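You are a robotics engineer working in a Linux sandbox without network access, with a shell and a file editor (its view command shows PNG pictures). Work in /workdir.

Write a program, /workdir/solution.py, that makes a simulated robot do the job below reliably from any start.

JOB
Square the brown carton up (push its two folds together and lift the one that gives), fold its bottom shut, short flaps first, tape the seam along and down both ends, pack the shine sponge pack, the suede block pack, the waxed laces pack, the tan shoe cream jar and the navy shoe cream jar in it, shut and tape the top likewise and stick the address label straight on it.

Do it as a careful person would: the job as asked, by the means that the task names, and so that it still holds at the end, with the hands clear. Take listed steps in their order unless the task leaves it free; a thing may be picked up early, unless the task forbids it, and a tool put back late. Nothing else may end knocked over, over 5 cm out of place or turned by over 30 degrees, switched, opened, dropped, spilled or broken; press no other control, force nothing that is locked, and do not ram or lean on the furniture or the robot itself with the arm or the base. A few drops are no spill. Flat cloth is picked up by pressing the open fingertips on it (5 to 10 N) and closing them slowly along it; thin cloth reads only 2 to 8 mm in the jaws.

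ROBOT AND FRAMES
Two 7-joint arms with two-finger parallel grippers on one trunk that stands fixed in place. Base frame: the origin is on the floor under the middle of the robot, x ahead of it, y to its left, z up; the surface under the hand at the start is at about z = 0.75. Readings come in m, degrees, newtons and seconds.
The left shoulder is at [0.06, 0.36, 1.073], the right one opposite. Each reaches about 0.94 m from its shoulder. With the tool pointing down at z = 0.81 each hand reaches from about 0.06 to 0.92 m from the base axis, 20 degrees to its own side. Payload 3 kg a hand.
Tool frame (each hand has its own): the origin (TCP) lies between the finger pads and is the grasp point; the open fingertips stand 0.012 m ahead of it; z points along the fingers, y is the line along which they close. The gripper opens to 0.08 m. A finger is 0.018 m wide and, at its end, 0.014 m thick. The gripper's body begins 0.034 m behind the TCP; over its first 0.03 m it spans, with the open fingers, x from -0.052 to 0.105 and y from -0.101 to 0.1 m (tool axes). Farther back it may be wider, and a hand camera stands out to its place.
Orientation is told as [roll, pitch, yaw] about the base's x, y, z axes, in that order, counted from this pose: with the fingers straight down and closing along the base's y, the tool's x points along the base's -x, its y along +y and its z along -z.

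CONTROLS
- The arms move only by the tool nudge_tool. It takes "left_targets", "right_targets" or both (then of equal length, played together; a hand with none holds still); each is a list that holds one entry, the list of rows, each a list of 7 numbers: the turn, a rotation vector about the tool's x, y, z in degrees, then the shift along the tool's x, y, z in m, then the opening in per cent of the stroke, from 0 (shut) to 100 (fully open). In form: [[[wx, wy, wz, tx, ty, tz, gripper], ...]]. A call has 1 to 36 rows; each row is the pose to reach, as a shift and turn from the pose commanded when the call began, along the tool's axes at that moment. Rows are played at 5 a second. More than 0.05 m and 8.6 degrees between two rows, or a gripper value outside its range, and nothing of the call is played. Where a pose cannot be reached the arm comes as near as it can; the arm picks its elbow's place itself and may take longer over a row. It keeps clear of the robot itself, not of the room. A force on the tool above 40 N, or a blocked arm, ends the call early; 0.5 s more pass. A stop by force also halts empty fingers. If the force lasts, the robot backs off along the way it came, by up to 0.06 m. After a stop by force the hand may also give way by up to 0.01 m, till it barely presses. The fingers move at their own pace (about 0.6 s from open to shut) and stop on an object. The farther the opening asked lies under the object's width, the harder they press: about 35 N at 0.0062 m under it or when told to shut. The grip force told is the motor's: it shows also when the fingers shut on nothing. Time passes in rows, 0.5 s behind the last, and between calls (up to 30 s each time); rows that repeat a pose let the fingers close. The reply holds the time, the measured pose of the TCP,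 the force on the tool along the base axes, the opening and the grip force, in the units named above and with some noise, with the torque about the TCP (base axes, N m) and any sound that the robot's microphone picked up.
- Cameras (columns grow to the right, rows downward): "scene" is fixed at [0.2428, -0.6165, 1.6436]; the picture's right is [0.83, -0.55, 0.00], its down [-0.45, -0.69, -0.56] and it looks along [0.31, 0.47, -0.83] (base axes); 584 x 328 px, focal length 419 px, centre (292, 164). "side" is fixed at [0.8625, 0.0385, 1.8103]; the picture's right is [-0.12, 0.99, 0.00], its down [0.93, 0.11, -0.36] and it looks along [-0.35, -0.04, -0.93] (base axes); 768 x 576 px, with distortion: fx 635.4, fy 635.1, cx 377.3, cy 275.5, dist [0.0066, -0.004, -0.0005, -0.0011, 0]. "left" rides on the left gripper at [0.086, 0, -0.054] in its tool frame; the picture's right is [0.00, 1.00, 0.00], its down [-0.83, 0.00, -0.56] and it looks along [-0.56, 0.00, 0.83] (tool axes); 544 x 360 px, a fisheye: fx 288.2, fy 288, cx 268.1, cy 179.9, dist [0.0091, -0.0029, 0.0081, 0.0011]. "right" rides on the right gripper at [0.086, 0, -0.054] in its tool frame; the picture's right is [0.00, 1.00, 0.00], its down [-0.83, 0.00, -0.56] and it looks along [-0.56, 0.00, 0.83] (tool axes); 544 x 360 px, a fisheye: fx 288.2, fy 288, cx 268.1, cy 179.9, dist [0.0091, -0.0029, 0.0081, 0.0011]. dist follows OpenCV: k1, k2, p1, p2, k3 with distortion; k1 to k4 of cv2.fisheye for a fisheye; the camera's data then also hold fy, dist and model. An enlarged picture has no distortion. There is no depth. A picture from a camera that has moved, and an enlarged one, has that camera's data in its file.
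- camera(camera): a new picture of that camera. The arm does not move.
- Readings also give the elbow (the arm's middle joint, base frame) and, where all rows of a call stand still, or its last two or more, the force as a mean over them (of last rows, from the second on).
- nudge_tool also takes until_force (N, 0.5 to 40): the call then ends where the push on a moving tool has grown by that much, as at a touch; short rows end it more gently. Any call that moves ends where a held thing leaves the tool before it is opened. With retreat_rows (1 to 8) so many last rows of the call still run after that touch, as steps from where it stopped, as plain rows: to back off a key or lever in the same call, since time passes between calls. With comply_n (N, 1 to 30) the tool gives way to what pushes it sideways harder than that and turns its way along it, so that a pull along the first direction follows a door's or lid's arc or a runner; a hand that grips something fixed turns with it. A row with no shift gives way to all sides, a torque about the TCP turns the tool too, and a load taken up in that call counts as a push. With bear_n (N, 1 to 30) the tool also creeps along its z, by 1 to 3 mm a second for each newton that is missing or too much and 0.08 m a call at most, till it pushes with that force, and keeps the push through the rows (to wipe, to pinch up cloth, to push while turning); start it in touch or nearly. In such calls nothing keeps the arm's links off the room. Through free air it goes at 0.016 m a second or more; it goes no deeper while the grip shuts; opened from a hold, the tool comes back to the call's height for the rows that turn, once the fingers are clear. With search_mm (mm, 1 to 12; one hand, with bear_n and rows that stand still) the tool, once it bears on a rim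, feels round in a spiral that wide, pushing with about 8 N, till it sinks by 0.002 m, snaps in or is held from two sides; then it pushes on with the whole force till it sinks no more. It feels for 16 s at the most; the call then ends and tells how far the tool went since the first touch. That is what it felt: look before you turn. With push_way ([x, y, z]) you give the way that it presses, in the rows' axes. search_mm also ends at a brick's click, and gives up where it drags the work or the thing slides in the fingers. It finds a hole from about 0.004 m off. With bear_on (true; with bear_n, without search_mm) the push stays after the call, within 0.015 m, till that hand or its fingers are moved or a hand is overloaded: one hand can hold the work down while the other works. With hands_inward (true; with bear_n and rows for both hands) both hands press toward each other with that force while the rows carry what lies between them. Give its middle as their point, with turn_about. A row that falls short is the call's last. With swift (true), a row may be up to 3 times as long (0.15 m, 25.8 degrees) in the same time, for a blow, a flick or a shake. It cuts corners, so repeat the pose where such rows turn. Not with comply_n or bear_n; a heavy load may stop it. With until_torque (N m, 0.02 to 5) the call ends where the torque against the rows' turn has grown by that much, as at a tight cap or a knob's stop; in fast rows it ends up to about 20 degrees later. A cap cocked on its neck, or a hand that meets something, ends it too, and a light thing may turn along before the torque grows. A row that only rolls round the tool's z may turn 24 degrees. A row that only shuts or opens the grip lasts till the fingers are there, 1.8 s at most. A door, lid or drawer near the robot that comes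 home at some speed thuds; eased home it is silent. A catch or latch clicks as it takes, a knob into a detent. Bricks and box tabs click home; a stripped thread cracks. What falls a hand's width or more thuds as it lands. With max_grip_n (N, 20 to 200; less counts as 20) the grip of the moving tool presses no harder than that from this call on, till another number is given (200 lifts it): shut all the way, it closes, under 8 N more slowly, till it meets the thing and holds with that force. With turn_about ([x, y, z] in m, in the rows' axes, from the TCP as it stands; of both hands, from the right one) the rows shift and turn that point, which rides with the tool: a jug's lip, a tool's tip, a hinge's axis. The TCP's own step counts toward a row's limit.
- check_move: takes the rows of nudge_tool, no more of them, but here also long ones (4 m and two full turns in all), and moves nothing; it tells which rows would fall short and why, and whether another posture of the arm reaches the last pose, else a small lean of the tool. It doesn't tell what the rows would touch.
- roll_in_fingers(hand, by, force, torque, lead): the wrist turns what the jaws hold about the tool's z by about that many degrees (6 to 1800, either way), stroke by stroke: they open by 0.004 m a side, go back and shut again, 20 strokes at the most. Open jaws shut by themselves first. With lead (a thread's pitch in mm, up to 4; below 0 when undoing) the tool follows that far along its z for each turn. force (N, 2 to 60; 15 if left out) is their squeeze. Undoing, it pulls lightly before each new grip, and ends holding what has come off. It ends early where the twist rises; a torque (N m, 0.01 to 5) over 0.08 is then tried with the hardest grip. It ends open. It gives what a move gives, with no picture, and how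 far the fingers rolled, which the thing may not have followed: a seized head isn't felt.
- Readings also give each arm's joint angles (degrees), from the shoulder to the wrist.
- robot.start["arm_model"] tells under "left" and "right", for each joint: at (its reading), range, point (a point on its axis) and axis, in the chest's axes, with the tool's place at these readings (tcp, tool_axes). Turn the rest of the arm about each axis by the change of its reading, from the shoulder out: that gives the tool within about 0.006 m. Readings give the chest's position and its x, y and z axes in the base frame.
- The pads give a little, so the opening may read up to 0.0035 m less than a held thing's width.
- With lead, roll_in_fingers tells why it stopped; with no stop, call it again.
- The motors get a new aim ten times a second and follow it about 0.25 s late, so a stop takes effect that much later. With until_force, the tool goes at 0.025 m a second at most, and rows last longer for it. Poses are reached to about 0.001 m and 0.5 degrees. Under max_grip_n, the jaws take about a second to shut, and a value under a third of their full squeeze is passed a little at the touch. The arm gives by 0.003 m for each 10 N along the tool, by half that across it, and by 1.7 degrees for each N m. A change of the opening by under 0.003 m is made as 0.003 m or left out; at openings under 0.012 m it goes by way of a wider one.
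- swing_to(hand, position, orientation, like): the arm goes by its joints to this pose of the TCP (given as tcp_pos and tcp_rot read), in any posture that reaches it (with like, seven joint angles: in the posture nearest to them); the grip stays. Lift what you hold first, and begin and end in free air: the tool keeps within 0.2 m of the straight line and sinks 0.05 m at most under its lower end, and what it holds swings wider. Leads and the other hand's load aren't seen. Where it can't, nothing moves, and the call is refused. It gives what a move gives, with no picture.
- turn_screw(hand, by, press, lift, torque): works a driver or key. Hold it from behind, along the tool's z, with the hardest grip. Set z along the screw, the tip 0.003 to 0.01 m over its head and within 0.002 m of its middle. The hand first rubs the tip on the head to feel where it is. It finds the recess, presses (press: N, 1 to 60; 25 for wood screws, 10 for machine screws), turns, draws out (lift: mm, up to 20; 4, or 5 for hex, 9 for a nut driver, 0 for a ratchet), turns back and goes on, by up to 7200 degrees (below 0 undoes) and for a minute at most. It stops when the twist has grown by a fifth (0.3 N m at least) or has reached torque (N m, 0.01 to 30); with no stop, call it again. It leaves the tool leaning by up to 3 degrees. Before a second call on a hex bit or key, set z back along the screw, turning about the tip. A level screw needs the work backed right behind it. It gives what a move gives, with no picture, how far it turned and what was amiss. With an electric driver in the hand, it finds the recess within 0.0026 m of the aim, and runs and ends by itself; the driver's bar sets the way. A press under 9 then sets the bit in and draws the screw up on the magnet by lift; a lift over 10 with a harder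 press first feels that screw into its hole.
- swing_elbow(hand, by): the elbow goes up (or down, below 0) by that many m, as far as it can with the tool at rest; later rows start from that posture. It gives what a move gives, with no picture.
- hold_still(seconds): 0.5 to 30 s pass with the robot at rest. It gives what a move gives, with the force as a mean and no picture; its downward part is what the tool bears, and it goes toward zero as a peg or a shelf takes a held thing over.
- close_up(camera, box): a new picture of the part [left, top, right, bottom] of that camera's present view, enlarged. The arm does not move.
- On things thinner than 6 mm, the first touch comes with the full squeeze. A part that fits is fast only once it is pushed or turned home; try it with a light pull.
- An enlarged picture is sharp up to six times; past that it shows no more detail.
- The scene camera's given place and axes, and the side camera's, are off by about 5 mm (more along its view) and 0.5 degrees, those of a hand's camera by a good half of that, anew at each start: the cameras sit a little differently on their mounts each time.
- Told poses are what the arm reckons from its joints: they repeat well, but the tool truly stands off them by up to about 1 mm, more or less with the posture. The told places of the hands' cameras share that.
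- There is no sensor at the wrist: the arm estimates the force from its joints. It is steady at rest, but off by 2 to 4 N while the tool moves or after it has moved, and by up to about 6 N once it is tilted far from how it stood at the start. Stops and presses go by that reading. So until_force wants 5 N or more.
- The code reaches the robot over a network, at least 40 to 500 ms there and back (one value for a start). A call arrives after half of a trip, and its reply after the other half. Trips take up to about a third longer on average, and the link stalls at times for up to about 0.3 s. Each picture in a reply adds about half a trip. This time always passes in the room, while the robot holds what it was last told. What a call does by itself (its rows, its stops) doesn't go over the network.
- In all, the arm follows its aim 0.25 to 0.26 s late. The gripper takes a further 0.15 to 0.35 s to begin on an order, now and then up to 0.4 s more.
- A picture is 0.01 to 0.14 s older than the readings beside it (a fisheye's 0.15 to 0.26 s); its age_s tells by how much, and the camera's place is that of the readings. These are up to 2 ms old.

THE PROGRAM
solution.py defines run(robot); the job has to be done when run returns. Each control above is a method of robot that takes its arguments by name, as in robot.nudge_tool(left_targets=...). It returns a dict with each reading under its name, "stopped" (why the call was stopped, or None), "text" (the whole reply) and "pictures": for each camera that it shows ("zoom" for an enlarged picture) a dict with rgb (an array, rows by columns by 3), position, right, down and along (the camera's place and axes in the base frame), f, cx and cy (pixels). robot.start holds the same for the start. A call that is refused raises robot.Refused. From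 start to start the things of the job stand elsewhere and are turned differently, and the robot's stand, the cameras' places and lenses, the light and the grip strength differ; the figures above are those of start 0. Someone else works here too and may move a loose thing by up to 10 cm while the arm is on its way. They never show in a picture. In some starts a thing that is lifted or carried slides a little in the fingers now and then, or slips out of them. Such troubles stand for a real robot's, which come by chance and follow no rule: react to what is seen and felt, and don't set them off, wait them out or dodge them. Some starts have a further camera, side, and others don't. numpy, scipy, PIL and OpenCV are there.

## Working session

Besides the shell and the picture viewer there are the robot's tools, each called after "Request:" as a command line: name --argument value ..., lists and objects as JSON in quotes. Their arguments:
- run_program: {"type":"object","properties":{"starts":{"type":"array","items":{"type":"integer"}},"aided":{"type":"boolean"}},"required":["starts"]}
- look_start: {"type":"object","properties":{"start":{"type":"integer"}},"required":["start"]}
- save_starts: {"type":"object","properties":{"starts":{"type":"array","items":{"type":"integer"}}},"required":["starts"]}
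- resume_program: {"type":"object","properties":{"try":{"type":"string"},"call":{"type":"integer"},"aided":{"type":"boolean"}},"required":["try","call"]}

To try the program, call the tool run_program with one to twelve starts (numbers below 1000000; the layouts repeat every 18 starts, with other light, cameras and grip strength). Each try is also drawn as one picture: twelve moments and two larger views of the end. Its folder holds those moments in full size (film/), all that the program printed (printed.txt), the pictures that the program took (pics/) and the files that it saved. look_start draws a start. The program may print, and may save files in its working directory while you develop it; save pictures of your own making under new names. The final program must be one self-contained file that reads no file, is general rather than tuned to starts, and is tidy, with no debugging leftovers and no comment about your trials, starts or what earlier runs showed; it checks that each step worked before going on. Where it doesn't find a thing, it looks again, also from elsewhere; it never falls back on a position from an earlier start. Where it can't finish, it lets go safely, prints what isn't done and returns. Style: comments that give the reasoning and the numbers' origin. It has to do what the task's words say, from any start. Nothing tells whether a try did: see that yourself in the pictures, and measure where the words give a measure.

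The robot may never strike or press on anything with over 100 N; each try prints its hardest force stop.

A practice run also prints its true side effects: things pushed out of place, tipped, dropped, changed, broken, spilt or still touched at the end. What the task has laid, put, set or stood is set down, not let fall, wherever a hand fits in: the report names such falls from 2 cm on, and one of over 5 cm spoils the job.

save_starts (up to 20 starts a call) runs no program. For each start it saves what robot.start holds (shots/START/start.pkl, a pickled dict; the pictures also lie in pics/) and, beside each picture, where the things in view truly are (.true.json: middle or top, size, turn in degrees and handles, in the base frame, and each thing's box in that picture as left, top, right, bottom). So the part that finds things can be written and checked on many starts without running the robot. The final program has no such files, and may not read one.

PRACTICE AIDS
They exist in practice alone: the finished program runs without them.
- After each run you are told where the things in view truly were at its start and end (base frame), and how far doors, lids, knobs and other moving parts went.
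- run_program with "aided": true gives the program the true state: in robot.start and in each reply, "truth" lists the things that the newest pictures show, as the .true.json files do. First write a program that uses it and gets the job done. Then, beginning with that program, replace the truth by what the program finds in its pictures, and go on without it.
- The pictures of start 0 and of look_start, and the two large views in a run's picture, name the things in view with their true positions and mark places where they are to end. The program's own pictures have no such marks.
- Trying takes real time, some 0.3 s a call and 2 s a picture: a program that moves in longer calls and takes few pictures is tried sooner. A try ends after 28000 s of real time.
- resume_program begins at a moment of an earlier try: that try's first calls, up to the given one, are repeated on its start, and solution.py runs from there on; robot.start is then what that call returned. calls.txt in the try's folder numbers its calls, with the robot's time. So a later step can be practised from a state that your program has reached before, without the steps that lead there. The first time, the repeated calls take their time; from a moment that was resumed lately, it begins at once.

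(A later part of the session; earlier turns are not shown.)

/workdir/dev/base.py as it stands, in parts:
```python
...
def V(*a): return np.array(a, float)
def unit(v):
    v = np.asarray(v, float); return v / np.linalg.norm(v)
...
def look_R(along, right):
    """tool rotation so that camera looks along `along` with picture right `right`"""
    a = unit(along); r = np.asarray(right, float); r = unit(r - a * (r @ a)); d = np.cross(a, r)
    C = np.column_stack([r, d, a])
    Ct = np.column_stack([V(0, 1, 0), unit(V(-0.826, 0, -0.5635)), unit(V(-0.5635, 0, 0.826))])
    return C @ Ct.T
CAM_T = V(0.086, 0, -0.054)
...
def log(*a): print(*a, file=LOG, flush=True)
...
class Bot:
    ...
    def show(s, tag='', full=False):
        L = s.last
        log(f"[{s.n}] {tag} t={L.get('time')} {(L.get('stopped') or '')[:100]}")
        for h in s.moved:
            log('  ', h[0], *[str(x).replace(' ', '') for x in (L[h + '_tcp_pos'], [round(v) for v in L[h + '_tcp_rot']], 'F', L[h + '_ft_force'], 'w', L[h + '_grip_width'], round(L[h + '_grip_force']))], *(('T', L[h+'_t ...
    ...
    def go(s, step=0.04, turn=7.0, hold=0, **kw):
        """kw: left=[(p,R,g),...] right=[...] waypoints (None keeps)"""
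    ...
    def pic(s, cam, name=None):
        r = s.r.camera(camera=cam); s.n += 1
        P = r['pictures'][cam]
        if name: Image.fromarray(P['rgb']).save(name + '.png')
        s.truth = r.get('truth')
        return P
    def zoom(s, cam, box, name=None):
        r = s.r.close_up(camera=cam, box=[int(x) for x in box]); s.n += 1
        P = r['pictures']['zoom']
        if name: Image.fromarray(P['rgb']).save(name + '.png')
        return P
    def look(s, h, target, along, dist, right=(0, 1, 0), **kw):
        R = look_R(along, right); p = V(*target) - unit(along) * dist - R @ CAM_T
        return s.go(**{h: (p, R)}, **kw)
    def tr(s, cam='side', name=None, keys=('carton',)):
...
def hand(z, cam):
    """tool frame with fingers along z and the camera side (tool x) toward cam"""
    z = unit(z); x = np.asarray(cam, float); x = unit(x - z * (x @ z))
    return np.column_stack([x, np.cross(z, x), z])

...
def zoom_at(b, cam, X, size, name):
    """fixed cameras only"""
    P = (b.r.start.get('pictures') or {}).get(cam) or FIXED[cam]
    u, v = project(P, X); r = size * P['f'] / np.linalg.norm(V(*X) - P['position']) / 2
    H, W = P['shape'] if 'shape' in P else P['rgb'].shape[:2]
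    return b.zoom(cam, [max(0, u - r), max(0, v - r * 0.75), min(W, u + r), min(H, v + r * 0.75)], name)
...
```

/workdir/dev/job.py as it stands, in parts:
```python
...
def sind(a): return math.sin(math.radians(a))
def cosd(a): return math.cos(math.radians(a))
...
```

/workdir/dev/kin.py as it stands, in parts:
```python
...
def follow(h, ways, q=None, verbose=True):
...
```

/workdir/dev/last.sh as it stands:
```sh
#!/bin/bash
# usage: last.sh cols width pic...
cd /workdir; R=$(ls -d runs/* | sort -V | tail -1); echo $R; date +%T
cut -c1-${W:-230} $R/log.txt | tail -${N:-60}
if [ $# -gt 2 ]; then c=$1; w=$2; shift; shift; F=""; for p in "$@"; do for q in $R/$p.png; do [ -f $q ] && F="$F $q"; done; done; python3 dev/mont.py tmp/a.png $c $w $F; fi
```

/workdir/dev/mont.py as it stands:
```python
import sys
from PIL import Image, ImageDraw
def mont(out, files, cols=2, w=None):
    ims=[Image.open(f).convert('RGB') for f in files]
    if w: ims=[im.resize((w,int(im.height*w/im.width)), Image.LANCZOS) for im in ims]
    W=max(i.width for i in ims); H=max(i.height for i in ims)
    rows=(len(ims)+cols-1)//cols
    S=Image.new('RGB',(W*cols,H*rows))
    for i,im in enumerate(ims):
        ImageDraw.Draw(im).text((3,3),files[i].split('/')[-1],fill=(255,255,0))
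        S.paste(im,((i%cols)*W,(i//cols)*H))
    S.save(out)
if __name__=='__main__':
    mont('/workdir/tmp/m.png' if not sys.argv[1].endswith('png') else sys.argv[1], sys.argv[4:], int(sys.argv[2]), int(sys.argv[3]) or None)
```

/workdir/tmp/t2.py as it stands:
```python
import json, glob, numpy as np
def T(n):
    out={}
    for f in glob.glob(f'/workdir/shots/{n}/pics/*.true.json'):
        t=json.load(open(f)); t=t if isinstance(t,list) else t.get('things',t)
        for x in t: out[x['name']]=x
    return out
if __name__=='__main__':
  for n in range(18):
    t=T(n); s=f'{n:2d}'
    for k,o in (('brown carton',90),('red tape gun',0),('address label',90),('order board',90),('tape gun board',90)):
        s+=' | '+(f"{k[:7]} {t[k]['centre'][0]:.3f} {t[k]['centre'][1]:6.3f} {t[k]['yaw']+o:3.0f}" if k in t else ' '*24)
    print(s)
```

```bash
cd /workdir; python3 tmp/t2.py | cut -c1-260
```

```text
 0 | brown c 0.531  0.048   0 | red tap 0.585 -0.304   4 | address 0.522 -0.466   4 | order b 0.496  0.324  -4 |                         
 1 | brown c 0.641 -0.054   2 | red tap 0.672 -0.427   0 | address 0.597 -0.584   0 | order b 0.592  0.249  -1 |                         
 2 | brown c 0.626  0.102   0 | red tap 0.737 -0.250  -1 | address 0.660 -0.406  -1 | order b 0.648  0.371   1 |                         
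 3 | brown c 0.628  0.055   0 | red tap 0.663 -0.320   0 | address 0.590 -0.477   0 |                          |                         
 4 | brown c 0.486  0.070  23 |                          | address 0.505 -0.476   6 | order b 0.508  0.370   0 |                         
 5 | brown c 0.538  0.111  -1 | red tap 0.576 -0.240   2 | address 0.506 -0.399   2 | order b 0.499  0.369  -3 |                         
 6 | brown c 0.564  0.044   0 | red tap 0.686 -0.305  -1 | address 0.610 -0.461  -1 | order b 0.602  0.352   2 |                         
 7 | brown c 0.680  0.003  -1 | red tap 0.726 -0.372   2 | address 0.657 -0.531   2 | order b 0.592  0.271   4 |                         
 8 | brown c 0.684  0.010  -4 |                          | address 0.579 -0.512  -1 | order b 0.598  0.290  -7 |                         
 9 | brown c 0.632  0.055   2 | red tap 0.689 -0.300  -2 | address 0.611 -0.455  -2 | order b 0.605  0.315  -3 |                         
10 | brown c 0.578  0.055   0 | red tap 0.613 -0.320   0 | address 0.540 -0.477   0 | order b 0.555  0.320   0 |                         
11 | brown c 0.683  0.116   6 | red tap 0.748 -0.251  -1 | address 0.671 -0.406  -1 | order b 0.639  0.381   1 |                         
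12 |                          | red tap 0.759 -0.352  -2 | address 0.681 -0.508  -2 | order b 0.705  0.277   0 | tape gu 0.758 -0.438  -2
13 | brown c 0.659  0.020  -7 |                          | address 0.637 -0.517   5 | order b 0.604  0.281  -1 |                         
14 | brown c 0.738  0.008  -6 | red tap 0.758 -0.350  -1 | address 0.683 -0.507  -1 | order b 0.698  0.265  -1 |                         
15 | brown c 0.668  0.012 -12 | red tap 0.663 -0.352  -2 | address 0.585 -0.507  -2 | order b 0.606  0.284   0 | tape gu 0.662 -0.438  -2
16 | brown c 0.678 -0.051  -3 |                          | address 0.725 -0.565  -2 | order b 0.702  0.221   4 |                         
17 |                          |                          | address 0.601 -0.520   1 |                          |                         
```

```bash
cd /workdir; cat > dev/e25.py <<'E'
def main(robot, b):
    L = V(0.522, -0.466, 0.834)
    b.look('right', L + V(-0.04, 0, 0), (0.0, 0, -1), 0.3, right=(0, -1, 0)); b.show('top', True)
    b.zoom('right', [172, 100, 372, 260], 'z0')
    b.look('right', L + V(-0.04, 0, 0), (0.8, 0, -0.35), 0.17, right=(0, -1, 0)); b.show('front', True)
    b.pic('right', 'r1')
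    b.look('right', L + V(-0.04, 0, -0.01), (1, 0, 0.1), 0.17, right=(0, -1, 0)); b.show('low', True)
    b.pic('right', 'r2'); b.zoom('right', [172, 100, 372, 260], 'z2')
    zoom_at(b, 'scene', L, 0.22, 'z3')
    log([t for t in b.r.camera(camera='right')['truth'] if 'label' in t['name']])
E
sed -i 's/b.look(.right., L + V(-0.04, 0, -0.01), (1, 0, 0.1), 0.17, right=(0, -1, 0))/b.look("right", L + V(-0.04, 0, 0.0), (1, 0, -0.08), 0.17, right=(0, -1, 0))/' dev/e25.py
python3 - <<'E'
import sys; sys.path.insert(0,'/workdir/dev')
import os; os.chdir('/workdir/tmp')
exec(open('/workdir/dev/base.py').read())
import kin
L = V(0.522, -0.466, 0.834)
for al,d,r in (((0,0,-1),.3,(0,-1,0)),((0,0,-1),.3,(0,1,0)),((.8,0,-.35),.17,(0,-1,0)),((.8,0,-.35),.17,(0,1,0)),((1,0,-.08),.17,(0,1,0))):
    R=look_R(al,r); p=L+V(-.04,0,0)-unit(al)*d-R@CAM_T
    print(al,r,'z',R[:,2].round(2),'x',R[:,0].round(2)); kin.follow('right',[(p,R)])
E
```

```text
(0, 0, -1) (0, -1, 0) z [ 0.56  0.   -0.83] x [0.83 0.   0.56]
r [ 0.441 -0.466  1.041] q [-41 -40  31 166  63  29 117] err 0.000/0.000 wrist [ 0.29 -0.39  1.19] elbow [-0.02 -0.23  1.36]
(0, 0, -1) (0, 1, 0) z [-0.56  0.   -0.83] x [-0.83  0.    0.56]
r [ 0.523 -0.466  1.041] q [  4  11 -15 108  -4  96 -11] err 0.000/0.000 wrist [ 0.57 -0.45  1.26] elbow [ 0.2  -0.37  1.37]
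(0.8, 0, -0.35) (0, -1, 0) z [0.98 0.   0.19] x [-0.19  0.    0.98]
r [ 0.395 -0.466  0.828] q [-19  45 -17 166 142 131  -8] err 0.000/0.000 wrist [ 0.18 -0.48  0.87] elbow [ 0.31 -0.47  1.24]
(0.8, 0, -0.35) (0, 1, 0) z [ 0.53  0.   -0.85] x [-0.85  0.   -0.53]
r [ 0.428 -0.466  0.902] q [  5  -3 -40 172 -45 -22  12] err 0.000/0.000 wrist [ 0.24 -0.48  1.03] elbow [ 0.11 -0.41  1.39]
(1, 0, -0.08) (0, 1, 0) z [ 0.78  0.   -0.63] x [-0.63  0.   -0.78]
r [ 0.409 -0.466  0.881] q [  68  -30 -114  172  -28  -31  -31] err 0.060/0.060 wrist [ 0.22 -0.48  0.98] elbow [ 0.06 -0.56  1.33]
```

```bash
cd /workdir; cat > dev/e25.py <<'E'
def main(robot, b):
    L = V(0.522, -0.466, 0.834)
    b.look('right', L + V(-0.02, 0, 0), (0.0, 0, -1), 0.25, right=(0, 1, 0)); b.show('top', True)
    b.zoom('right', [152, 80, 392, 280], 'z0')
    b.go(right=[(V(0.45, -0.466, 1.0), hand(X * cosd(40) - Z * sind(40), Y)), (V(0.42, -0.466, 0.86),)]); b.show('side', True)
    b.pic('right', 'r1'); b.zoom('right', [152, 80, 392, 280], 'z1')
    b.go(right=[(V(0.43, -0.47, 0.815), hand(X * cosd(40) - Z * sind(40), Y), 50)]); b.show('side', True)
    b.pic('right', 'r2'); b.zoom('right', [152, 80, 392, 280], 'z2')
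    zoom_at(b, 'scene', L, 0.22, 'z3')
    log([t for t in b.r.camera(camera='right')['truth'] if 'label' in t['name']])
E
cat dev/base.py dev/job.py dev/e25.py > solution.py
```

```text
(no output)
```

Request:
run_program --starts '[0]' --aided true

```text
start 0: the program ran to its end; ended at 15 s after 10 calls; force stops 0; side effects: none; picture: runs/033_start0/film.png
truly, at the start (base frame, m): brown carton middle [0.531, 0.048, 0.752], turned -90.0 degrees; shine sponge pack middle [0.551, 0.28, 0.777], turned -97.0 degrees; brown carton inside top [0.487, 0.048, 0.838], turned -90.0 degrees; suede block pack middle [0.553, 0.385, 0.772], turned -1.0 degrees; waxed laces pack middle [0.443, 0.245, 0.77], turned -4.0 degrees; tan shoe cream jar middle [0.434, 0.404, 0.779], turned -94.0 degrees; navy shoe cream jar middle [0.428, 0.324, 0.779], turned -94.0 degrees; address label middle [0.522, -0.466, 0.834], turned -86.0 degrees; order board middle [0.496, 0.324, 0.754], turned -94.0 degrees; brown carton back wall middle [0.532, -0.122, 0.762], turned to 178.0 degrees (shut 90.0, open 0.0); brown carton back top flap middle [0.626, -0.121, 0.762], turned to 0.0 degrees (shut 90.0, open 0.0); brown carton back bottom flap middle [0.438, -0.122, 0.762], turned to 0.0 degrees (shut 90.0, open 0.0); red tape gun middle [0.585, -0.304, 0.788], turned 4.0 degrees; brown carton front top flap middle [0.625, 0.049, 0.752], turned to 0.0 degrees (shut 90.0, open 0.0); brown carton left bottom flap middle [0.441, 0.083, 0.759], turned to 0.0 degrees (shut 90.0, open 0.0); brown carton left wall middle [0.531, 0.083, 0.759], turned to 2.0 degrees (shut 90.0, open 0.0)
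truly, at the end (base frame, m): brown carton middle [0.531, 0.048, 0.752], turned -90.0 degrees; shine sponge pack middle [0.551, 0.28, 0.777], turned -97.0 degrees; brown carton inside top [0.487, 0.048, 0.838], turned -90.0 degrees; suede block pack middle [0.553, 0.385, 0.772], turned -1.0 degrees; waxed laces pack middle [0.443, 0.245, 0.77], turned -4.0 degrees; tan shoe cream jar middle [0.434, 0.404, 0.779], turned -94.0 degrees; navy shoe cream jar middle [0.428, 0.324, 0.779], turned -94.0 degrees; address label middle [0.522, -0.466, 0.834], turned -86.0 degrees; label feeder middle [0.548, -0.464, 0.796], turned -86.0 degrees; tape gun board middle [0.592, -0.389, 0.754], turned -86.0 degrees; beige rag middle [0.542, -0.669, 0.767], its own corners [[0.553, -0.675, 0.753], [0.625, -0.716, 0.753], [0.474, -0.772, 0.757], [0.47, -0.629, 0.753]], 38% lying open; red tape gun middle [0.585, -0.304, 0.788], turned 4.0 degrees; black-bristled shoe brush middle [0.681, -0.631, 0.768], turned -108.0 degrees; order board middle [0.496, 0.324, 0.754], turned -94.0 degrees; brown carton back bottom flap middle [0.438, -0.122, 0.762], turned to 0.0 degrees (shut 90.0, open 0.0); brown carton left bottom flap middle [0.441, 0.083, 0.759], turned to 0.0 degrees (shut 90.0, open 0.0)
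truly, parts that move: brown carton back wall turns from 90 (shut) to 0 (open) degrees: 178 at the start, 178 to 178 on the way, 178 at the end; brown carton back top flap turns from 90 (shut) to 0 (open) degrees: 0 at the start, 0 to 0 on the way, 0 at the end; brown carton back bottom flap turns from 90 (shut) to 0 (open) degrees: 0 at the start, 0 to 0 on the way, 0 at the end; brown carton front top flap turns from 90 (shut) to 0 (open) degrees: 0 at the start, 0 to 0 on the way, 0 at the end; brown carton left bottom flap turns from 90 (shut) to 0 (open) degrees: 0 at the start, 0 to 0 on the way, 0 at the end; brown carton left wall turns from 90 (shut) to 0 (open) degrees: 2 at the start, 2 to 2 on the way, 2 at the end; brown carton right wall turns from 90 (shut) to 0 (open) degrees: 2 at the start, 2 to 2 on the way, 2 at the end
```

```bash
cd /workdir; W=420 dev/last.sh 3 460 z0 r1 z1 r2 z2 z3 abort_side abort_scene
```

```text
runs/033_start0
08:38:26
[1] top t=2.9 
   r [0.5427,-0.4659,0.9908] [0,34,0] F [1.3,-1.2,-0.5] w 0.08 0 T [0.14, 0.16, -0.11] q [2, 17, -13, 107, -3, 91, -11]
[3] side t=9.9 
   r [0.4192,-0.4656,0.8597] [50,0,-90] F [2.1,1.0,2.1] w 0.08 0 T [-0.03, 0.34, 0.01] q [-31, -3, 12, 164, 152, 32, -77]
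[6] side t=12.5 
   r [0.4297,-0.4693,0.8152] [50,0,-90] F [0.3,-0.3,3.3] w 0.04 0 T [0.0, 0.6, 0.15] q [-32, 8, 11, 160, 155, 39, -86]
[{'name': 'address label', 'centre': [0.522, -0.466, 0.834], 'size': [0.076, 0.114, 0.0], 'yaw': -86.0, 'tilt': 0, 'foot_top_z': [0.833, 0.835]}, {'name': 'label feeder', 'centre': [0.548, -0.464, 0.796], 'size': [0.12, 0.118, 0.075], 'yaw': -86.0, 'tilt': 0, 'foot_top_z': [0.759, 0.834]}]
```

View /workdir/tmp/a.png

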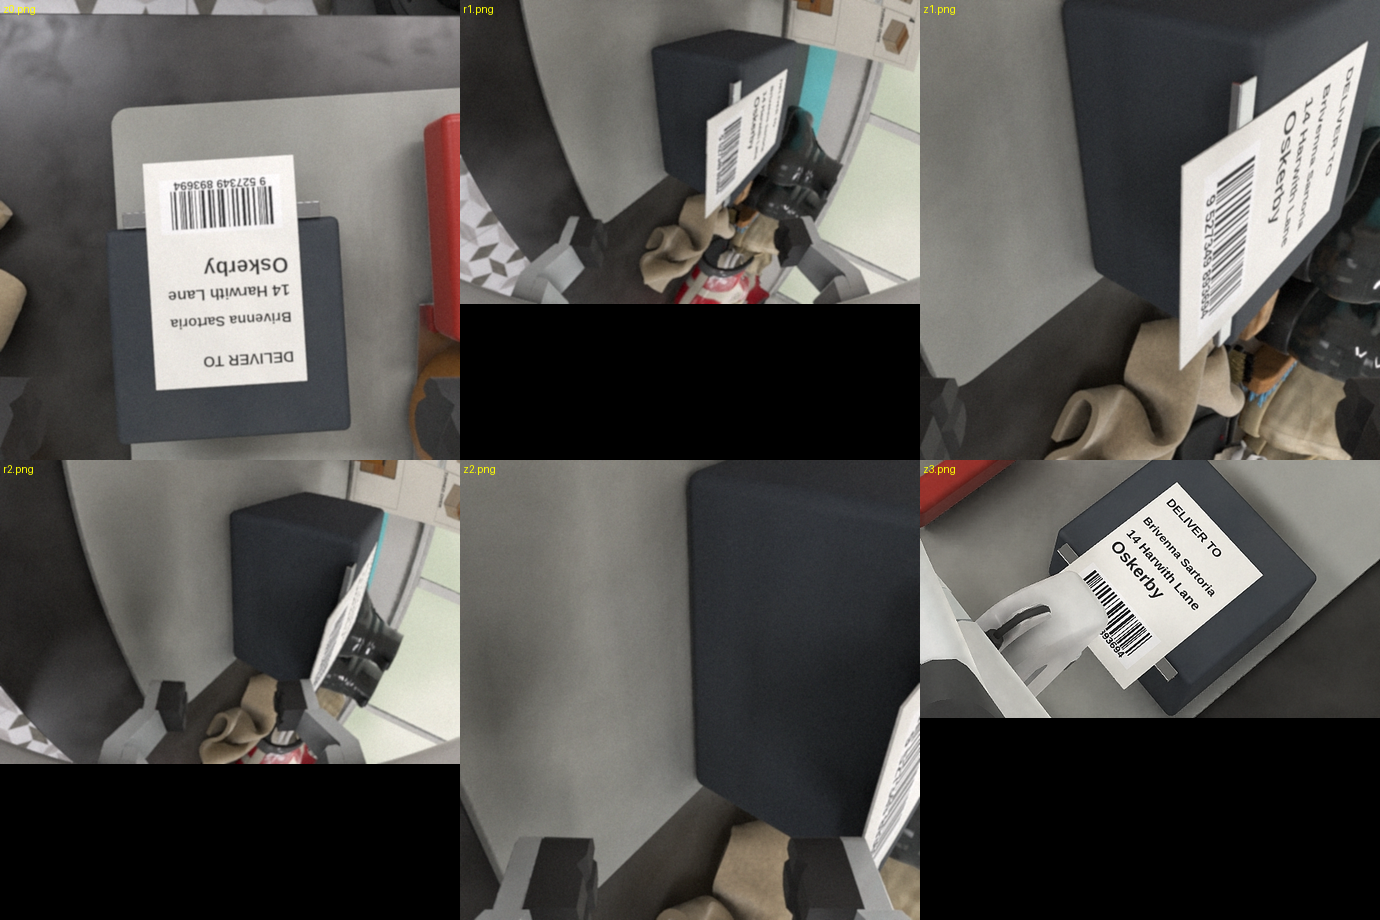

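```bash
cd /workdir; cat > dev/e26.py <<'E'
def main(robot, b):
    K = ('label',)
    L = V(0.522, -0.466, 0.834); f = V(cosd(4), sind(4), 0); e = np.cross(Z, f)
    R = hand(f * cosd(27) - Z * sind(27), e)
    tip = L - f * (0.057 - 0.018) - Z * 0.003
    P = tip - R[:, 2] * 0.012
    b.go(right=[(V(0.45, -0.466, 1.0), R, 35), (P - f * 0.05 + Z * 0.03,), (P - f * 0.03,)]); b.show('front', True)
    b.go(right=(P,), step=0.01); b.show('in'); b.pic('right', 'r0')
    b.go(right=(P, R, 0), hold=4); b.show('shut'); b.pic('right', 'r1'); b.tr('scene', keys=K); zoom_at(b, 'scene', L, 0.22, 'z1')
    b.go(right=(P + Z * 0.02,), step=0.004, hold=1); b.show('up'); b.pic('right', 'r2'); b.tr('scene', keys=K)
    b.go(right=(P + Z * 0.06,), step=0.005, hold=1); b.show('up'); b.pic('right', 'r3'); b.tr('scene', keys=K)
    b.go(right=(P + Z * 0.15,), step=0.01, hold=1); b.show('up'); b.pic('right', 'r4'); b.tr('scene', keys=K)
    log([t for t in b.truth if 'label' in t['name']])
E
cat dev/base.py dev/job.py dev/e26.py > solution.py
```

```text
(no output)
```

Request:
run_program --starts '[0]' --aided true

```text
start 0: the program ran to its end; ended at 24 s after 16 calls; force stops 0; side effects: label is still touched; picture: runs/034_start0/film.png
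truly, at the start (base frame, m): brown carton middle [0.531, 0.048, 0.752], turned -90.0 degrees; shine sponge pack middle [0.551, 0.28, 0.777], turned -97.0 degrees; brown carton inside top [0.487, 0.048, 0.838], turned -90.0 degrees; suede block pack middle [0.553, 0.385, 0.772], turned -1.0 degrees; waxed laces pack middle [0.443, 0.245, 0.77], turned -4.0 degrees; tan shoe cream jar middle [0.434, 0.404, 0.779], turned -94.0 degrees; navy shoe cream jar middle [0.428, 0.324, 0.779], turned -94.0 degrees; address label middle [0.522, -0.466, 0.834], turned -86.0 degrees; order board middle [0.496, 0.324, 0.754], turned -94.0 degrees; brown carton back wall middle [0.532, -0.122, 0.762], turned to 178.0 degrees (shut 90.0, open 0.0); brown carton back top flap middle [0.626, -0.121, 0.762], turned to 0.0 degrees (shut 90.0, open 0.0); brown carton back bottom flap middle [0.438, -0.122, 0.762], turned to 0.0 degrees (shut 90.0, open 0.0); red tape gun middle [0.585, -0.304, 0.788], turned 4.0 degrees; brown carton front top flap middle [0.625, 0.049, 0.752], turned to 0.0 degrees (shut 90.0, open 0.0); brown carton left bottom flap middle [0.441, 0.083, 0.759], turned to 0.0 degrees (shut 90.0, open 0.0); brown carton left wall middle [0.531, 0.083, 0.759], turned to 2.0 degrees (shut 90.0, open 0.0)
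truly, at the end (base frame, m): brown carton middle [0.531, 0.048, 0.752], turned -90.0 degrees; shine sponge pack middle [0.551, 0.28, 0.777], turned -97.0 degrees; brown carton inside top [0.487, 0.048, 0.838], turned -90.0 degrees; suede block pack middle [0.553, 0.385, 0.772], turned -1.0 degrees; waxed laces pack middle [0.443, 0.245, 0.77], turned -4.0 degrees; tan shoe cream jar middle [0.434, 0.404, 0.779], turned -94.0 degrees; navy shoe cream jar middle [0.428, 0.324, 0.779], turned -94.0 degrees; address label middle [0.511, -0.467, 0.954], turned -86.0 degrees; label feeder middle [0.548, -0.464, 0.796], turned -86.0 degrees; tape gun board middle [0.592, -0.389, 0.754], turned -86.0 degrees; red tape gun middle [0.585, -0.304, 0.788], turned 4.0 degrees; beige rag middle [0.542, -0.669, 0.767], its own corners [[0.553, -0.675, 0.753], [0.625, -0.716, 0.753], [0.474, -0.772, 0.757], [0.47, -0.629, 0.753]], 38% lying open; order board middle [0.496, 0.324, 0.754], turned -94.0 degrees; black-bristled shoe brush middle [0.681, -0.631, 0.768], turned -108.0 degrees; brown carton left bottom flap middle [0.441, 0.083, 0.759], turned to 0.0 degrees (shut 90.0, open 0.0); brown carton left wall middle [0.531, 0.083, 0.759], turned to 2.0 degrees (shut 90.0, open 0.0)
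truly, parts that move: brown carton back wall turns from 90 (shut) to 0 (open) degrees: 178 at the start, 178 to 178 on the way, 178 at the end; brown carton back top flap turns from 90 (shut) to 0 (open) degrees: 0 at the start, 0 to 0 on the way, 0 at the end; brown carton back bottom flap turns from 90 (shut) to 0 (open) degrees: 0 at the start, 0 to 0 on the way, 0 at the end; brown carton front top flap turns from 90 (shut) to 0 (open) degrees: 0 at the start, 0 to 0 on the way, 0 at the end; brown carton left bottom flap turns from 90 (shut) to 0 (open) degrees: 0 at the start, 0 to 0 on the way, 0 at the end; brown carton left wall turns from 90 (shut) to 0 (open) degrees: 2 at the start, 2 to 2 on the way, 2 at the end; brown carton right top flap turns from 90 (shut) to 0 (open) degrees: -0 at the start, -0 to -0 on the way, -0 at the end; brown carton right wall turns from 90 (shut) to 0 (open) degrees: 2 at the start, 2 to 2 on the way, 2 at the end
```

```bash
cd /workdir; W=420 dev/last.sh 3 460 r0 r1 z1 r2 r3 r4 abort_side abort_scene
```

```text
runs/034_start0
08:41:13
[1] front t=6.6 
   r [0.442,-0.4711,0.8358] [63,0,-86] F [0.6,1.1,4.3] w 0.0282 0 T [-0.01, 0.64, -0.05] q [-39, 8, 13, 164, 148, 55, -87]
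[2] in t=8.0 
   r [0.4731,-0.4686,0.8361] [63,0,-86] F [1.8,-0.2,3.1] w 0.0282 0
[4] shut t=10.8 
   r [0.4723,-0.469,0.8435] [65,0,-86] F [-3.2,2.9,24.7] w 0.0026 35
[6] truth: address label@[0.523, -0.466, 0.84] yaw-86.0 tilt0; label feeder@[0.548, -0.464, 0.796] yaw-86.0 tilt0
[8] up t=14.5 
   r [0.4721,-0.4696,0.8558] [63,0,-86] F [1.6,-0.4,1.8] w 0.0002 35
[10] truth: address label@[0.522, -0.466, 0.846] yaw-86.0 tilt11; label feeder@[0.548, -0.464, 0.796] yaw-86.0 tilt0
[11] up t=18.3 
   r [0.4722,-0.4688,0.8963] [63,0,-86] F [1.3,0.5,1.6] w 0.0002 35
[13] truth: address label@[0.513, -0.466, 0.867] yaw-86.0 tilt38; label feeder@[0.548, -0.464, 0.796] yaw-86.0 tilt0
[14] up t=22.2 
   r [0.472,-0.4697,0.9858] [63,0,-86] F [2.4,-1.2,1.0] w 0.0002 35
[16] truth: address label@[0.511, -0.467, 0.954] yaw-86.0 tilt41; label feeder@[0.548, -0.464, 0.796] yaw-86.0 tilt0
[{'name': 'address label', 'centre': [0.511, -0.467, 0.954], 'size': [0.076, 0.114, 0.0], 'yaw': -86.0, 'tilt': 41, 'foot_top_z': [0.919, 0.988]}, {'name': 'label feeder', 'centre': [0.548, -0.464, 0.796], 'size': [0.12, 0.118, 0.075], 'yaw': -86.0, 'tilt': 0, 'foot_top_z': [0.759, 0.834]}]
```

View /workdir/tmp/a.png

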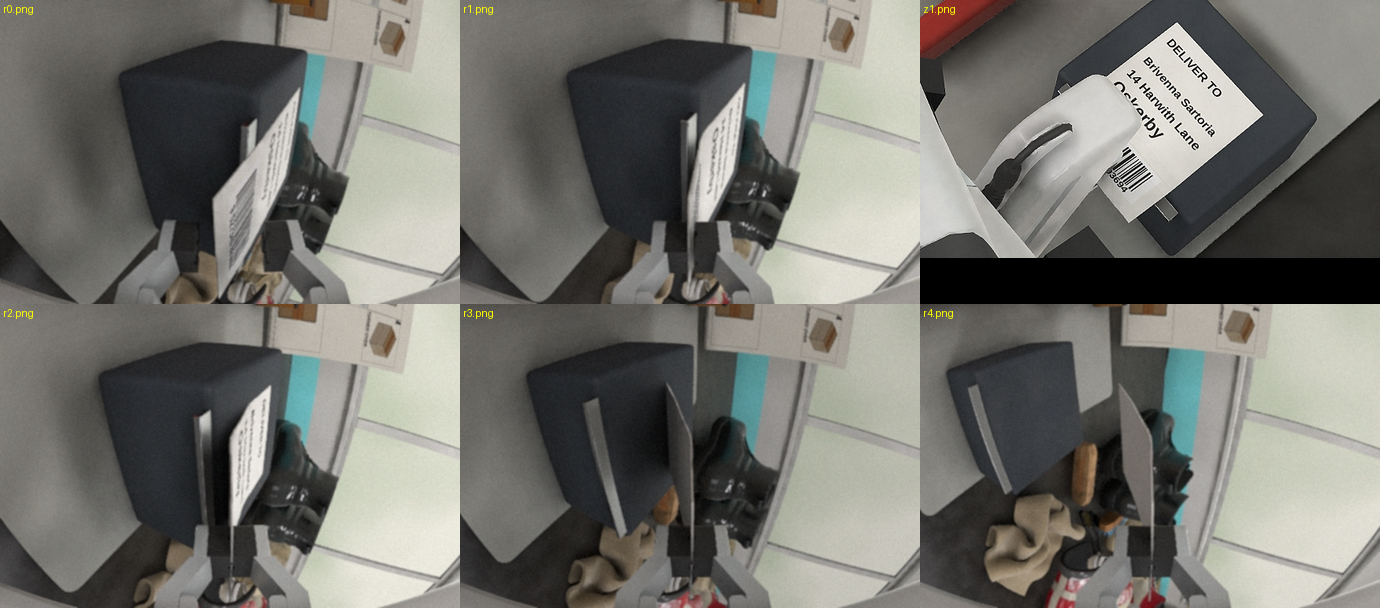

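```bash
cd /workdir; cat > dev/e27.py <<'E'
def main(robot, b):
    K = ('label',)
    b.g['right'] = 0
    top = 0.764; u = Y; far = V(0.53, -0.05, top)
    def pose(back, h, p):
        R = hand(u * cosd(p) - Z * sind(p), -X)
        return (far - u * back + Z * h - R[:, 2] * 0.012, R)
    def T(n):
        b.show(n); b.pic('right', n); t = [t for t in b.truth if 'address' in t['name']]; log('   ', t and {k: t[0][k] for k in ('centre', 'yaw', 'tilt', 'foot_top_z')})
    b.go(left=(V(0.5, 0.35, 1.1),))
    b.go(right=[(V(0.5, -0.3, 1.0), pose(0.07, 0.1, 35)[1]), pose(0.065, 0.09, 35)]); T('r0')
    b.go(right=pose(0.068, 0.068, 35), step=0.005); T('r1')
    b.go(right=pose(0.078, 0.05, 42), step=0.004); T('r2')
    b.go(right=pose(0.086, 0.032, 52), step=0.004); T('r3')
    b.go(right=pose(0.09, 0.016, 62), step=0.004); T('r4')
    b.go(right=(None, None, 20), hold=4); T('r5')
    b.go(right=(b.p['right'] - u * 0.025 + Z * 0.004,), step=0.004); T('r6')
    b.go(right=(b.p['right'] + Z * 0.06,), step=0.01); T('r7')
    zoom_at(b, 'side', far - u * 0.05, 0.2, 'z1')
E
cat dev/base.py dev/job.py dev/e27.py > solution.py
```

```text
(no output)
```

Request:
resume_program --try "runs/034_start0" --call 16 --aided true

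```text
start 0: the program ran to its end; ended at 49 s after 18 calls; force stops 0; side effects: none; picture: runs/035_start0/film.png
truly, at the start (base frame, m): brown carton middle [0.531, 0.048, 0.752], turned -90.0 degrees; shine sponge pack middle [0.551, 0.28, 0.777], turned -97.0 degrees; brown carton inside top [0.487, 0.048, 0.838], turned -90.0 degrees; suede block pack middle [0.553, 0.385, 0.772], turned -1.0 degrees; waxed laces pack middle [0.443, 0.245, 0.77], turned -4.0 degrees; tan shoe cream jar middle [0.434, 0.404, 0.779], turned -94.0 degrees; navy shoe cream jar middle [0.428, 0.324, 0.779], turned -94.0 degrees; address label middle [0.522, -0.466, 0.834], turned -86.0 degrees; order board middle [0.496, 0.324, 0.754], turned -94.0 degrees; brown carton back wall middle [0.532, -0.122, 0.762], turned to 178.0 degrees (shut 90.0, open 0.0); brown carton back top flap middle [0.626, -0.121, 0.762], turned to 0.0 degrees (shut 90.0, open 0.0); brown carton back bottom flap middle [0.438, -0.122, 0.762], turned to 0.0 degrees (shut 90.0, open 0.0); red tape gun middle [0.585, -0.304, 0.788], turned 4.0 degrees; brown carton front top flap middle [0.625, 0.049, 0.752], turned to 0.0 degrees (shut 90.0, open 0.0); brown carton left bottom flap middle [0.441, 0.083, 0.759], turned to 0.0 degrees (shut 90.0, open 0.0); brown carton left wall middle [0.531, 0.083, 0.759], turned to 2.0 degrees (shut 90.0, open 0.0)
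truly, at the end (base frame, m): brown carton middle [0.531, 0.042, 0.752], turned -90.0 degrees; shine sponge pack middle [0.551, 0.28, 0.777], turned -97.0 degrees; brown carton inside top [0.487, 0.042, 0.838], turned -90.0 degrees; suede block pack middle [0.553, 0.385, 0.772], turned -1.0 degrees; waxed laces pack middle [0.443, 0.245, 0.77], turned -4.0 degrees; tan shoe cream jar middle [0.434, 0.404, 0.779], turned -94.0 degrees; navy shoe cream jar middle [0.428, 0.324, 0.779], turned -94.0 degrees; address label middle [0.529, -0.115, 0.764], turned 0.0 degrees; brown carton back wall middle [0.532, -0.127, 0.762], turned to 178.0 degrees (shut 90.0, open 0.0); brown carton back bottom flap middle [0.438, -0.128, 0.762], turned to 0.0 degrees (shut 90.0, open 0.0); brown carton back top flap middle [0.626, -0.127, 0.762], turned to 0.0 degrees (shut 90.0, open 0.0); red tape gun middle [0.585, -0.304, 0.788], turned 4.0 degrees; tape gun board middle [0.592, -0.389, 0.754], turned -86.0 degrees; brown carton front bottom flap middle [0.437, 0.042, 0.752], turned to 0.0 degrees (shut 90.0, open 0.0); brown carton front top flap middle [0.625, 0.043, 0.752], turned to 0.1 degrees (shut 90.0, open 0.0); brown carton left wall middle [0.531, 0.078, 0.759], turned to 2.0 degrees (shut 90.0, open 0.0)
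truly, parts that move: brown carton back wall turns from 90 (shut) to 0 (open) degrees: 178 at the start, 178 to 178 on the way, 178 at the end; brown carton back top flap turns from 90 (shut) to 0 (open) degrees: 0 at the start, 0 to 0 on the way, 0 at the end; brown carton back bottom flap turns from 90 (shut) to 0 (open) degrees: 0 at the start, 0 to 0 on the way, 0 at the end; brown carton front top flap turns from 90 (shut) to 0 (open) degrees: 0 at the start, 0 to 0.1 on the way, 0.1 at the end; brown carton left bottom flap turns from 90 (shut) to 0 (open) degrees: 0 at the start, 0 to 0 on the way, 0 at the end; brown carton left wall turns from 90 (shut) to 0 (open) degrees: 2 at the start, 2 to 2 on the way, 2 at the end; brown carton front bottom flap turns from 90 (shut) to 0 (open) degrees: 0 at the start, 0 to 0 on the way, 0 at the end
```

```bash
cd /workdir; W=220 dev/last.sh 3 460 r0 r1 r2 r3 r4 r5 r6 r7 z1 abort_side abort_scene
```

```text
runs/035_start0
08:44:01
[2] r0 t=29.6 
   r [0.529,-0.1247,0.8607] [55,0,0] F [-0.5,2.1,3.2] w 0.0002 35
    {'centre': [0.529, -0.089, 0.825], 'yaw': 0.0, 'tilt': 47, 'foot_top_z': [0.785, 0.864]}
[4] r1 t=32.0 
   r [0.5294,-0.1277,0.8392] [55,0,0] F [0.0,2.3,2.1] w 0.0002 35
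    {'centre': [0.529, -0.092, 0.803], 'yaw': 0.0, 'tilt': 47, 'foot_top_z': [0.763, 0.842]}
[6] r2 t=34.5 
   r [0.5293,-0.1366,0.8216] [48,0,0] F [0.8,2.5,1.2] w 0.0002 34
    {'centre': [0.529, -0.094, 0.794], 'yaw': 0.0, 'tilt': 33, 'foot_top_z': [0.763, 0.826]}
[8] r3 t=37.0 
   r [0.5294,-0.1436,0.8054] [38,0,0] F [0.4,2.4,2.4] w 0.0002 35
    {'centre': [0.53, -0.099, 0.787], 'yaw': 0.0, 'tilt': 22, 'foot_top_z': [0.763, 0.81]}
[10] r4 t=39.1 
   r [0.5297,-0.1455,0.7908] [28,0,0] F [0.7,1.4,2.9] w 0.0002 35
    {'centre': [0.53, -0.101, 0.779], 'yaw': 0.0, 'tilt': 1, 'foot_top_z': [0.762, 0.796]}
[12] r5 t=42.0 
   r [0.5296,-0.1456,0.791] [28,0,0] F [0.9,1.7,2.4] w 0.0164 0
    {'centre': [0.53, -0.105, 0.778], 'yaw': 0.0, 'tilt': 0, 'foot_top_z': [0.763, 0.793]}
[14] r6 t=45.0 
   r [0.5291,-0.1706,0.7951] [28,0,0] F [1.3,2.5,1.8] w 0.0164 0
    {'centre': [0.529, -0.115, 0.764], 'yaw': 0.0, 'tilt': 0, 'foot_top_z': [0.763, 0.764]}
[16] r7 t=47.7 
   r [0.5287,-0.1704,0.8548] [28,0,0] F [1.2,0.2,2.1] w 0.0164 0
    {'centre': [0.529, -0.115, 0.764], 'yaw': 0.0, 'tilt': 0, 'foot_top_z': [0.763, 0.764]}
```

View /workdir/tmp/a.png

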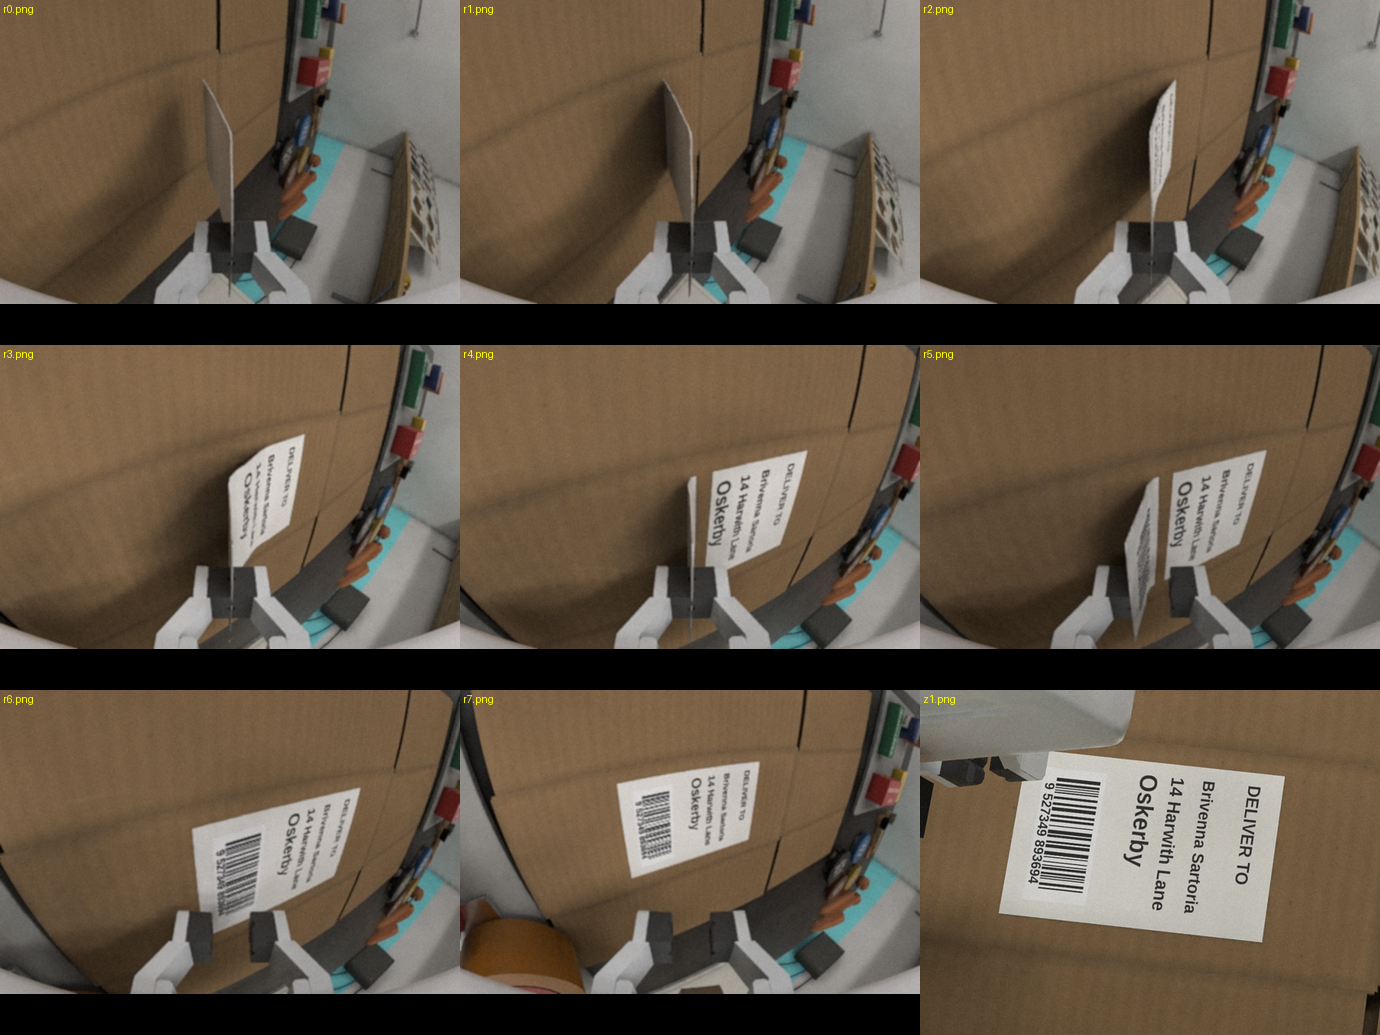

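```bash
cd /workdir; cat dev/e13.py dev/e14.py dev/e15.py dev/e16.py; cut -c1-200 runs/018_start0/log.txt; cut -c1-260 runs/019_start0/log.txt
```

```text
def main(robot, b):
    T = truth0(robot)
    c, e, f = flat_pose(T)
    pull_flat(b, c, e, f, 0.425, 0.178)
    c, e, f = flat_pose(seen(b))
    open_tube(b, c[0], c[1] + 0.12, 0.6)
    seen(b, ('side', 'scene'), 's1')
def main(robot, b):
    b.go(left=(V(0.45, 0.35, 1.1), DOWN))
    stand_up(b, V(0.4605, -0.11, 0.877), V(0.64, -0.06, 0))
def main(robot, b):
    square_up(b, V(0.5665, -0.05, 0), 57.4, 150, V(0.57, -0.02, 0))
    robot.hold_still(seconds=5)
    seen(b, ('side', 'scene'), 'sq2')
def main(robot, b):
    fold_short(b, V(0.57, -0.0205, 0), 0.934, 45)
    robot.hold_still(seconds=5)
    seen(b, ('side',))
[3] pulled t=7.2 
   r [0.5709,-0.0273,0.7639] [0,0,0] F [3.3,1.3,0.8] w 0.08 0
[5] truth: C@[0.426, 0.056, 0.752] yaw-90.0 tilt0; back top=0.5; front top=-0.0; left top=0.0; back wall=178.0; left wall=2.0; back bot=0.0
[7] down t=15.3 
   l [0.4257,0.1931,0.7639] [0,0,-90] F [0.1,0.5,2.0] w 0.048 0
   r [0.4257,-0.2487,0.7733] [0,0,-90] F [1.6,-1.6,1.0] w 0.048 0
[8] near t=17.0 
   l [0.4256,0.19,0.7643] [0,0,-90] F [-0.1,1.3,2.2] w 0.048 0
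   r [0.4257,-0.2407,0.7659] [0,0,-90] F [0.6,-0.6,2.9] w 0.048 0
[9] squeeze t=19.7 
   l [0.4256,0.1955,0.7642] [0,0,-90] F [0.5,17.9,4.7] w 0.048 0
   r [0.4251,-0.2316,0.766] [0,0,-90] F [0.4,-19.7,3.4] w 0.048 0
[10] 28 t=24.5 
   l [0.4255,0.1929,0.7639] [0,0,-90] F [-0.3,9.3,3.3] w 0.048 0
   r [0.4252,-0.2164,0.841] [0,0,-90] F [1.2,-8.9,1.1] w 0.048 1
[11] truth: left wall=28.4
[12] 69 t=31.2 
   l [0.4709,0.1233,0.7692] [0,-19,-90] F [-1.7,2.7,0.1] w 0.048 0
   r [0.4708,-0.2041,0.9098] [0,0,-90] F [1.4,-1.7,2.3] w 0.048 0
[13] truth: left wall=70.7
[14] 106 t=37.7 
   l [0.5999,0.1245,0.7691] [0,-20,-90] F [0.6,2.5,0.0] w 0.048 0
   r [0.5997,-0.1463,0.9167] [0,0,-90] F [1.8,-4.8,2.5] w 0.048 0
[15] truth: left wall=103.8
[16] back t=51.9 
   r [0.6,-0.326,0.9164] [0,0,-90] F [1.8,-0.4,0.2] w 0.048 0
[18] truth: C@[0.596, -0.026, 0.752] yaw-90.0 tilt0; left wall=45.5; left top=0.0; left bot=0.0; back wall=134.5; back top=0.4; back bot=0.0
[19] truth: C@[0.596, -0.026, 0.752] yaw-90.0 tilt0; left wall=45.5; left top=0.0; left bot=0.0; back wall=134.5; back top=0.4; back bot=0.0; right wall=45.5
[3] front t=68.1 
   r [0.4263,-0.1107,0.8759] [-90,0,90] F [1.1,-1.6,1.3] w 0.056 0 T [-0.06, 0.37, 0.5] q [14, 26, 38, 158, -132, 101, 79]
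[5] in t=70.3 
   r [0.4867,-0.1104,0.8757] [-90,0,90] F [0.8,-0.3,2.1] w 0.056 0
[6] shut t=72.7 
   r [0.4865,-0.1104,0.8759] [-90,0,90] F [1.0,-0.7,2.3] w 0.0032 35
[7] lift t=75.4 
   r [0.4865,-0.1099,0.9757] [-90,0,90] F [2.1,-0.6,-1.1] w 0.0032 35 T [0.1, 0.42, 0.22] q [7, 3, 38, 156, -133, 76, 73]
[8] truth: C@[0.591, -0.072, 0.817] yaw-90.0 tilt2; back bot=1.5; back wall=115.6; right bot=-0.0; left bot=0.0; front bot=0.1; right wall=64.4; left wall=64.4; back top=0.4
[9] truth: C@[0.591, -0.072, 0.817] yaw-90.0 tilt2; back bot=1.5; back wall=115.5; right bot=-0.0; left bot=0.0; front bot=0.1; right wall=64.5; left wall=64.5; back top=0.4
[10] turned t=83.3 
   r [0.64,-0.06,1.059] [10,0,90] F [1.1,-0.9,0.5] w 0.0032 35 T [-0.1, -0.02, -0.1] q [1, 28, 32, 84, -9, 80, -57]
[11] truth: C@[0.479, -0.004, 0.966] yaw-90.0 tilt96; back bot=-3.2; back wall=122.7; right bot=-0.0; left bot=0.0; front bot=0.1; right wall=57.3; left wall=57.3; back top=0.4
[12] truth: C@[0.479, -0.004, 0.966] yaw-90.0 tilt96; back bot=-3.2; back wall=122.7; right bot=-0.0; left bot=0.0; front bot=0.1; right wall=57.3; left wall=57.3; back top=0.4
[13] down t=87.7 
   r [0.6402,-0.0596,0.9961] [0,0,90] F [1.7,-3.8,3.2] w 0.0032 36 T [0.38, -0.01, 0.04] q [-1, 26, 32, 99, -15, 60, -53]
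[14] truth: C@[0.494, -0.003, 0.887] yaw-90.0 tilt90; back bot=0.2; back wall=122.6; right bot=-0.0; left bot=0.0; front bot=0.1; right wall=57.4; left wall=57.4; back top=0.8
[15] truth: C@[0.493, -0.003, 0.887] yaw-90.0 tilt90; back bot=0.3; back wall=122.6; right bot=-0.0; left bot=0.0; front bot=0.1; right wall=57.4; left wall=57.4; back top=0.8
[16] off t=92.4 
   r [0.6399,-0.06,1.1153] [0,0,90] F [1.9,0.0,0.7] w 0.0322 0 T [0.02, 0.22, -0.14] q [-1, 20, 34, 89, -11, 74, -56]
[17] truth: C@[0.493, -0.004, 0.886] yaw-90.0 tilt90; back bot=0.2; right bot=-0.0; left bot=0.0; front bot=0.1; back wall=122.6; right wall=57.4; left wall=57.4; back top=0.8
[18] truth: C@[0.493, -0.004, 0.886] yaw-90.0 tilt90; back bot=0.2; right bot=-0.0; left bot=0.0; front bot=0.1; back wall=122.6; right wall=57.4; left wall=57.4; back top=0.8
```

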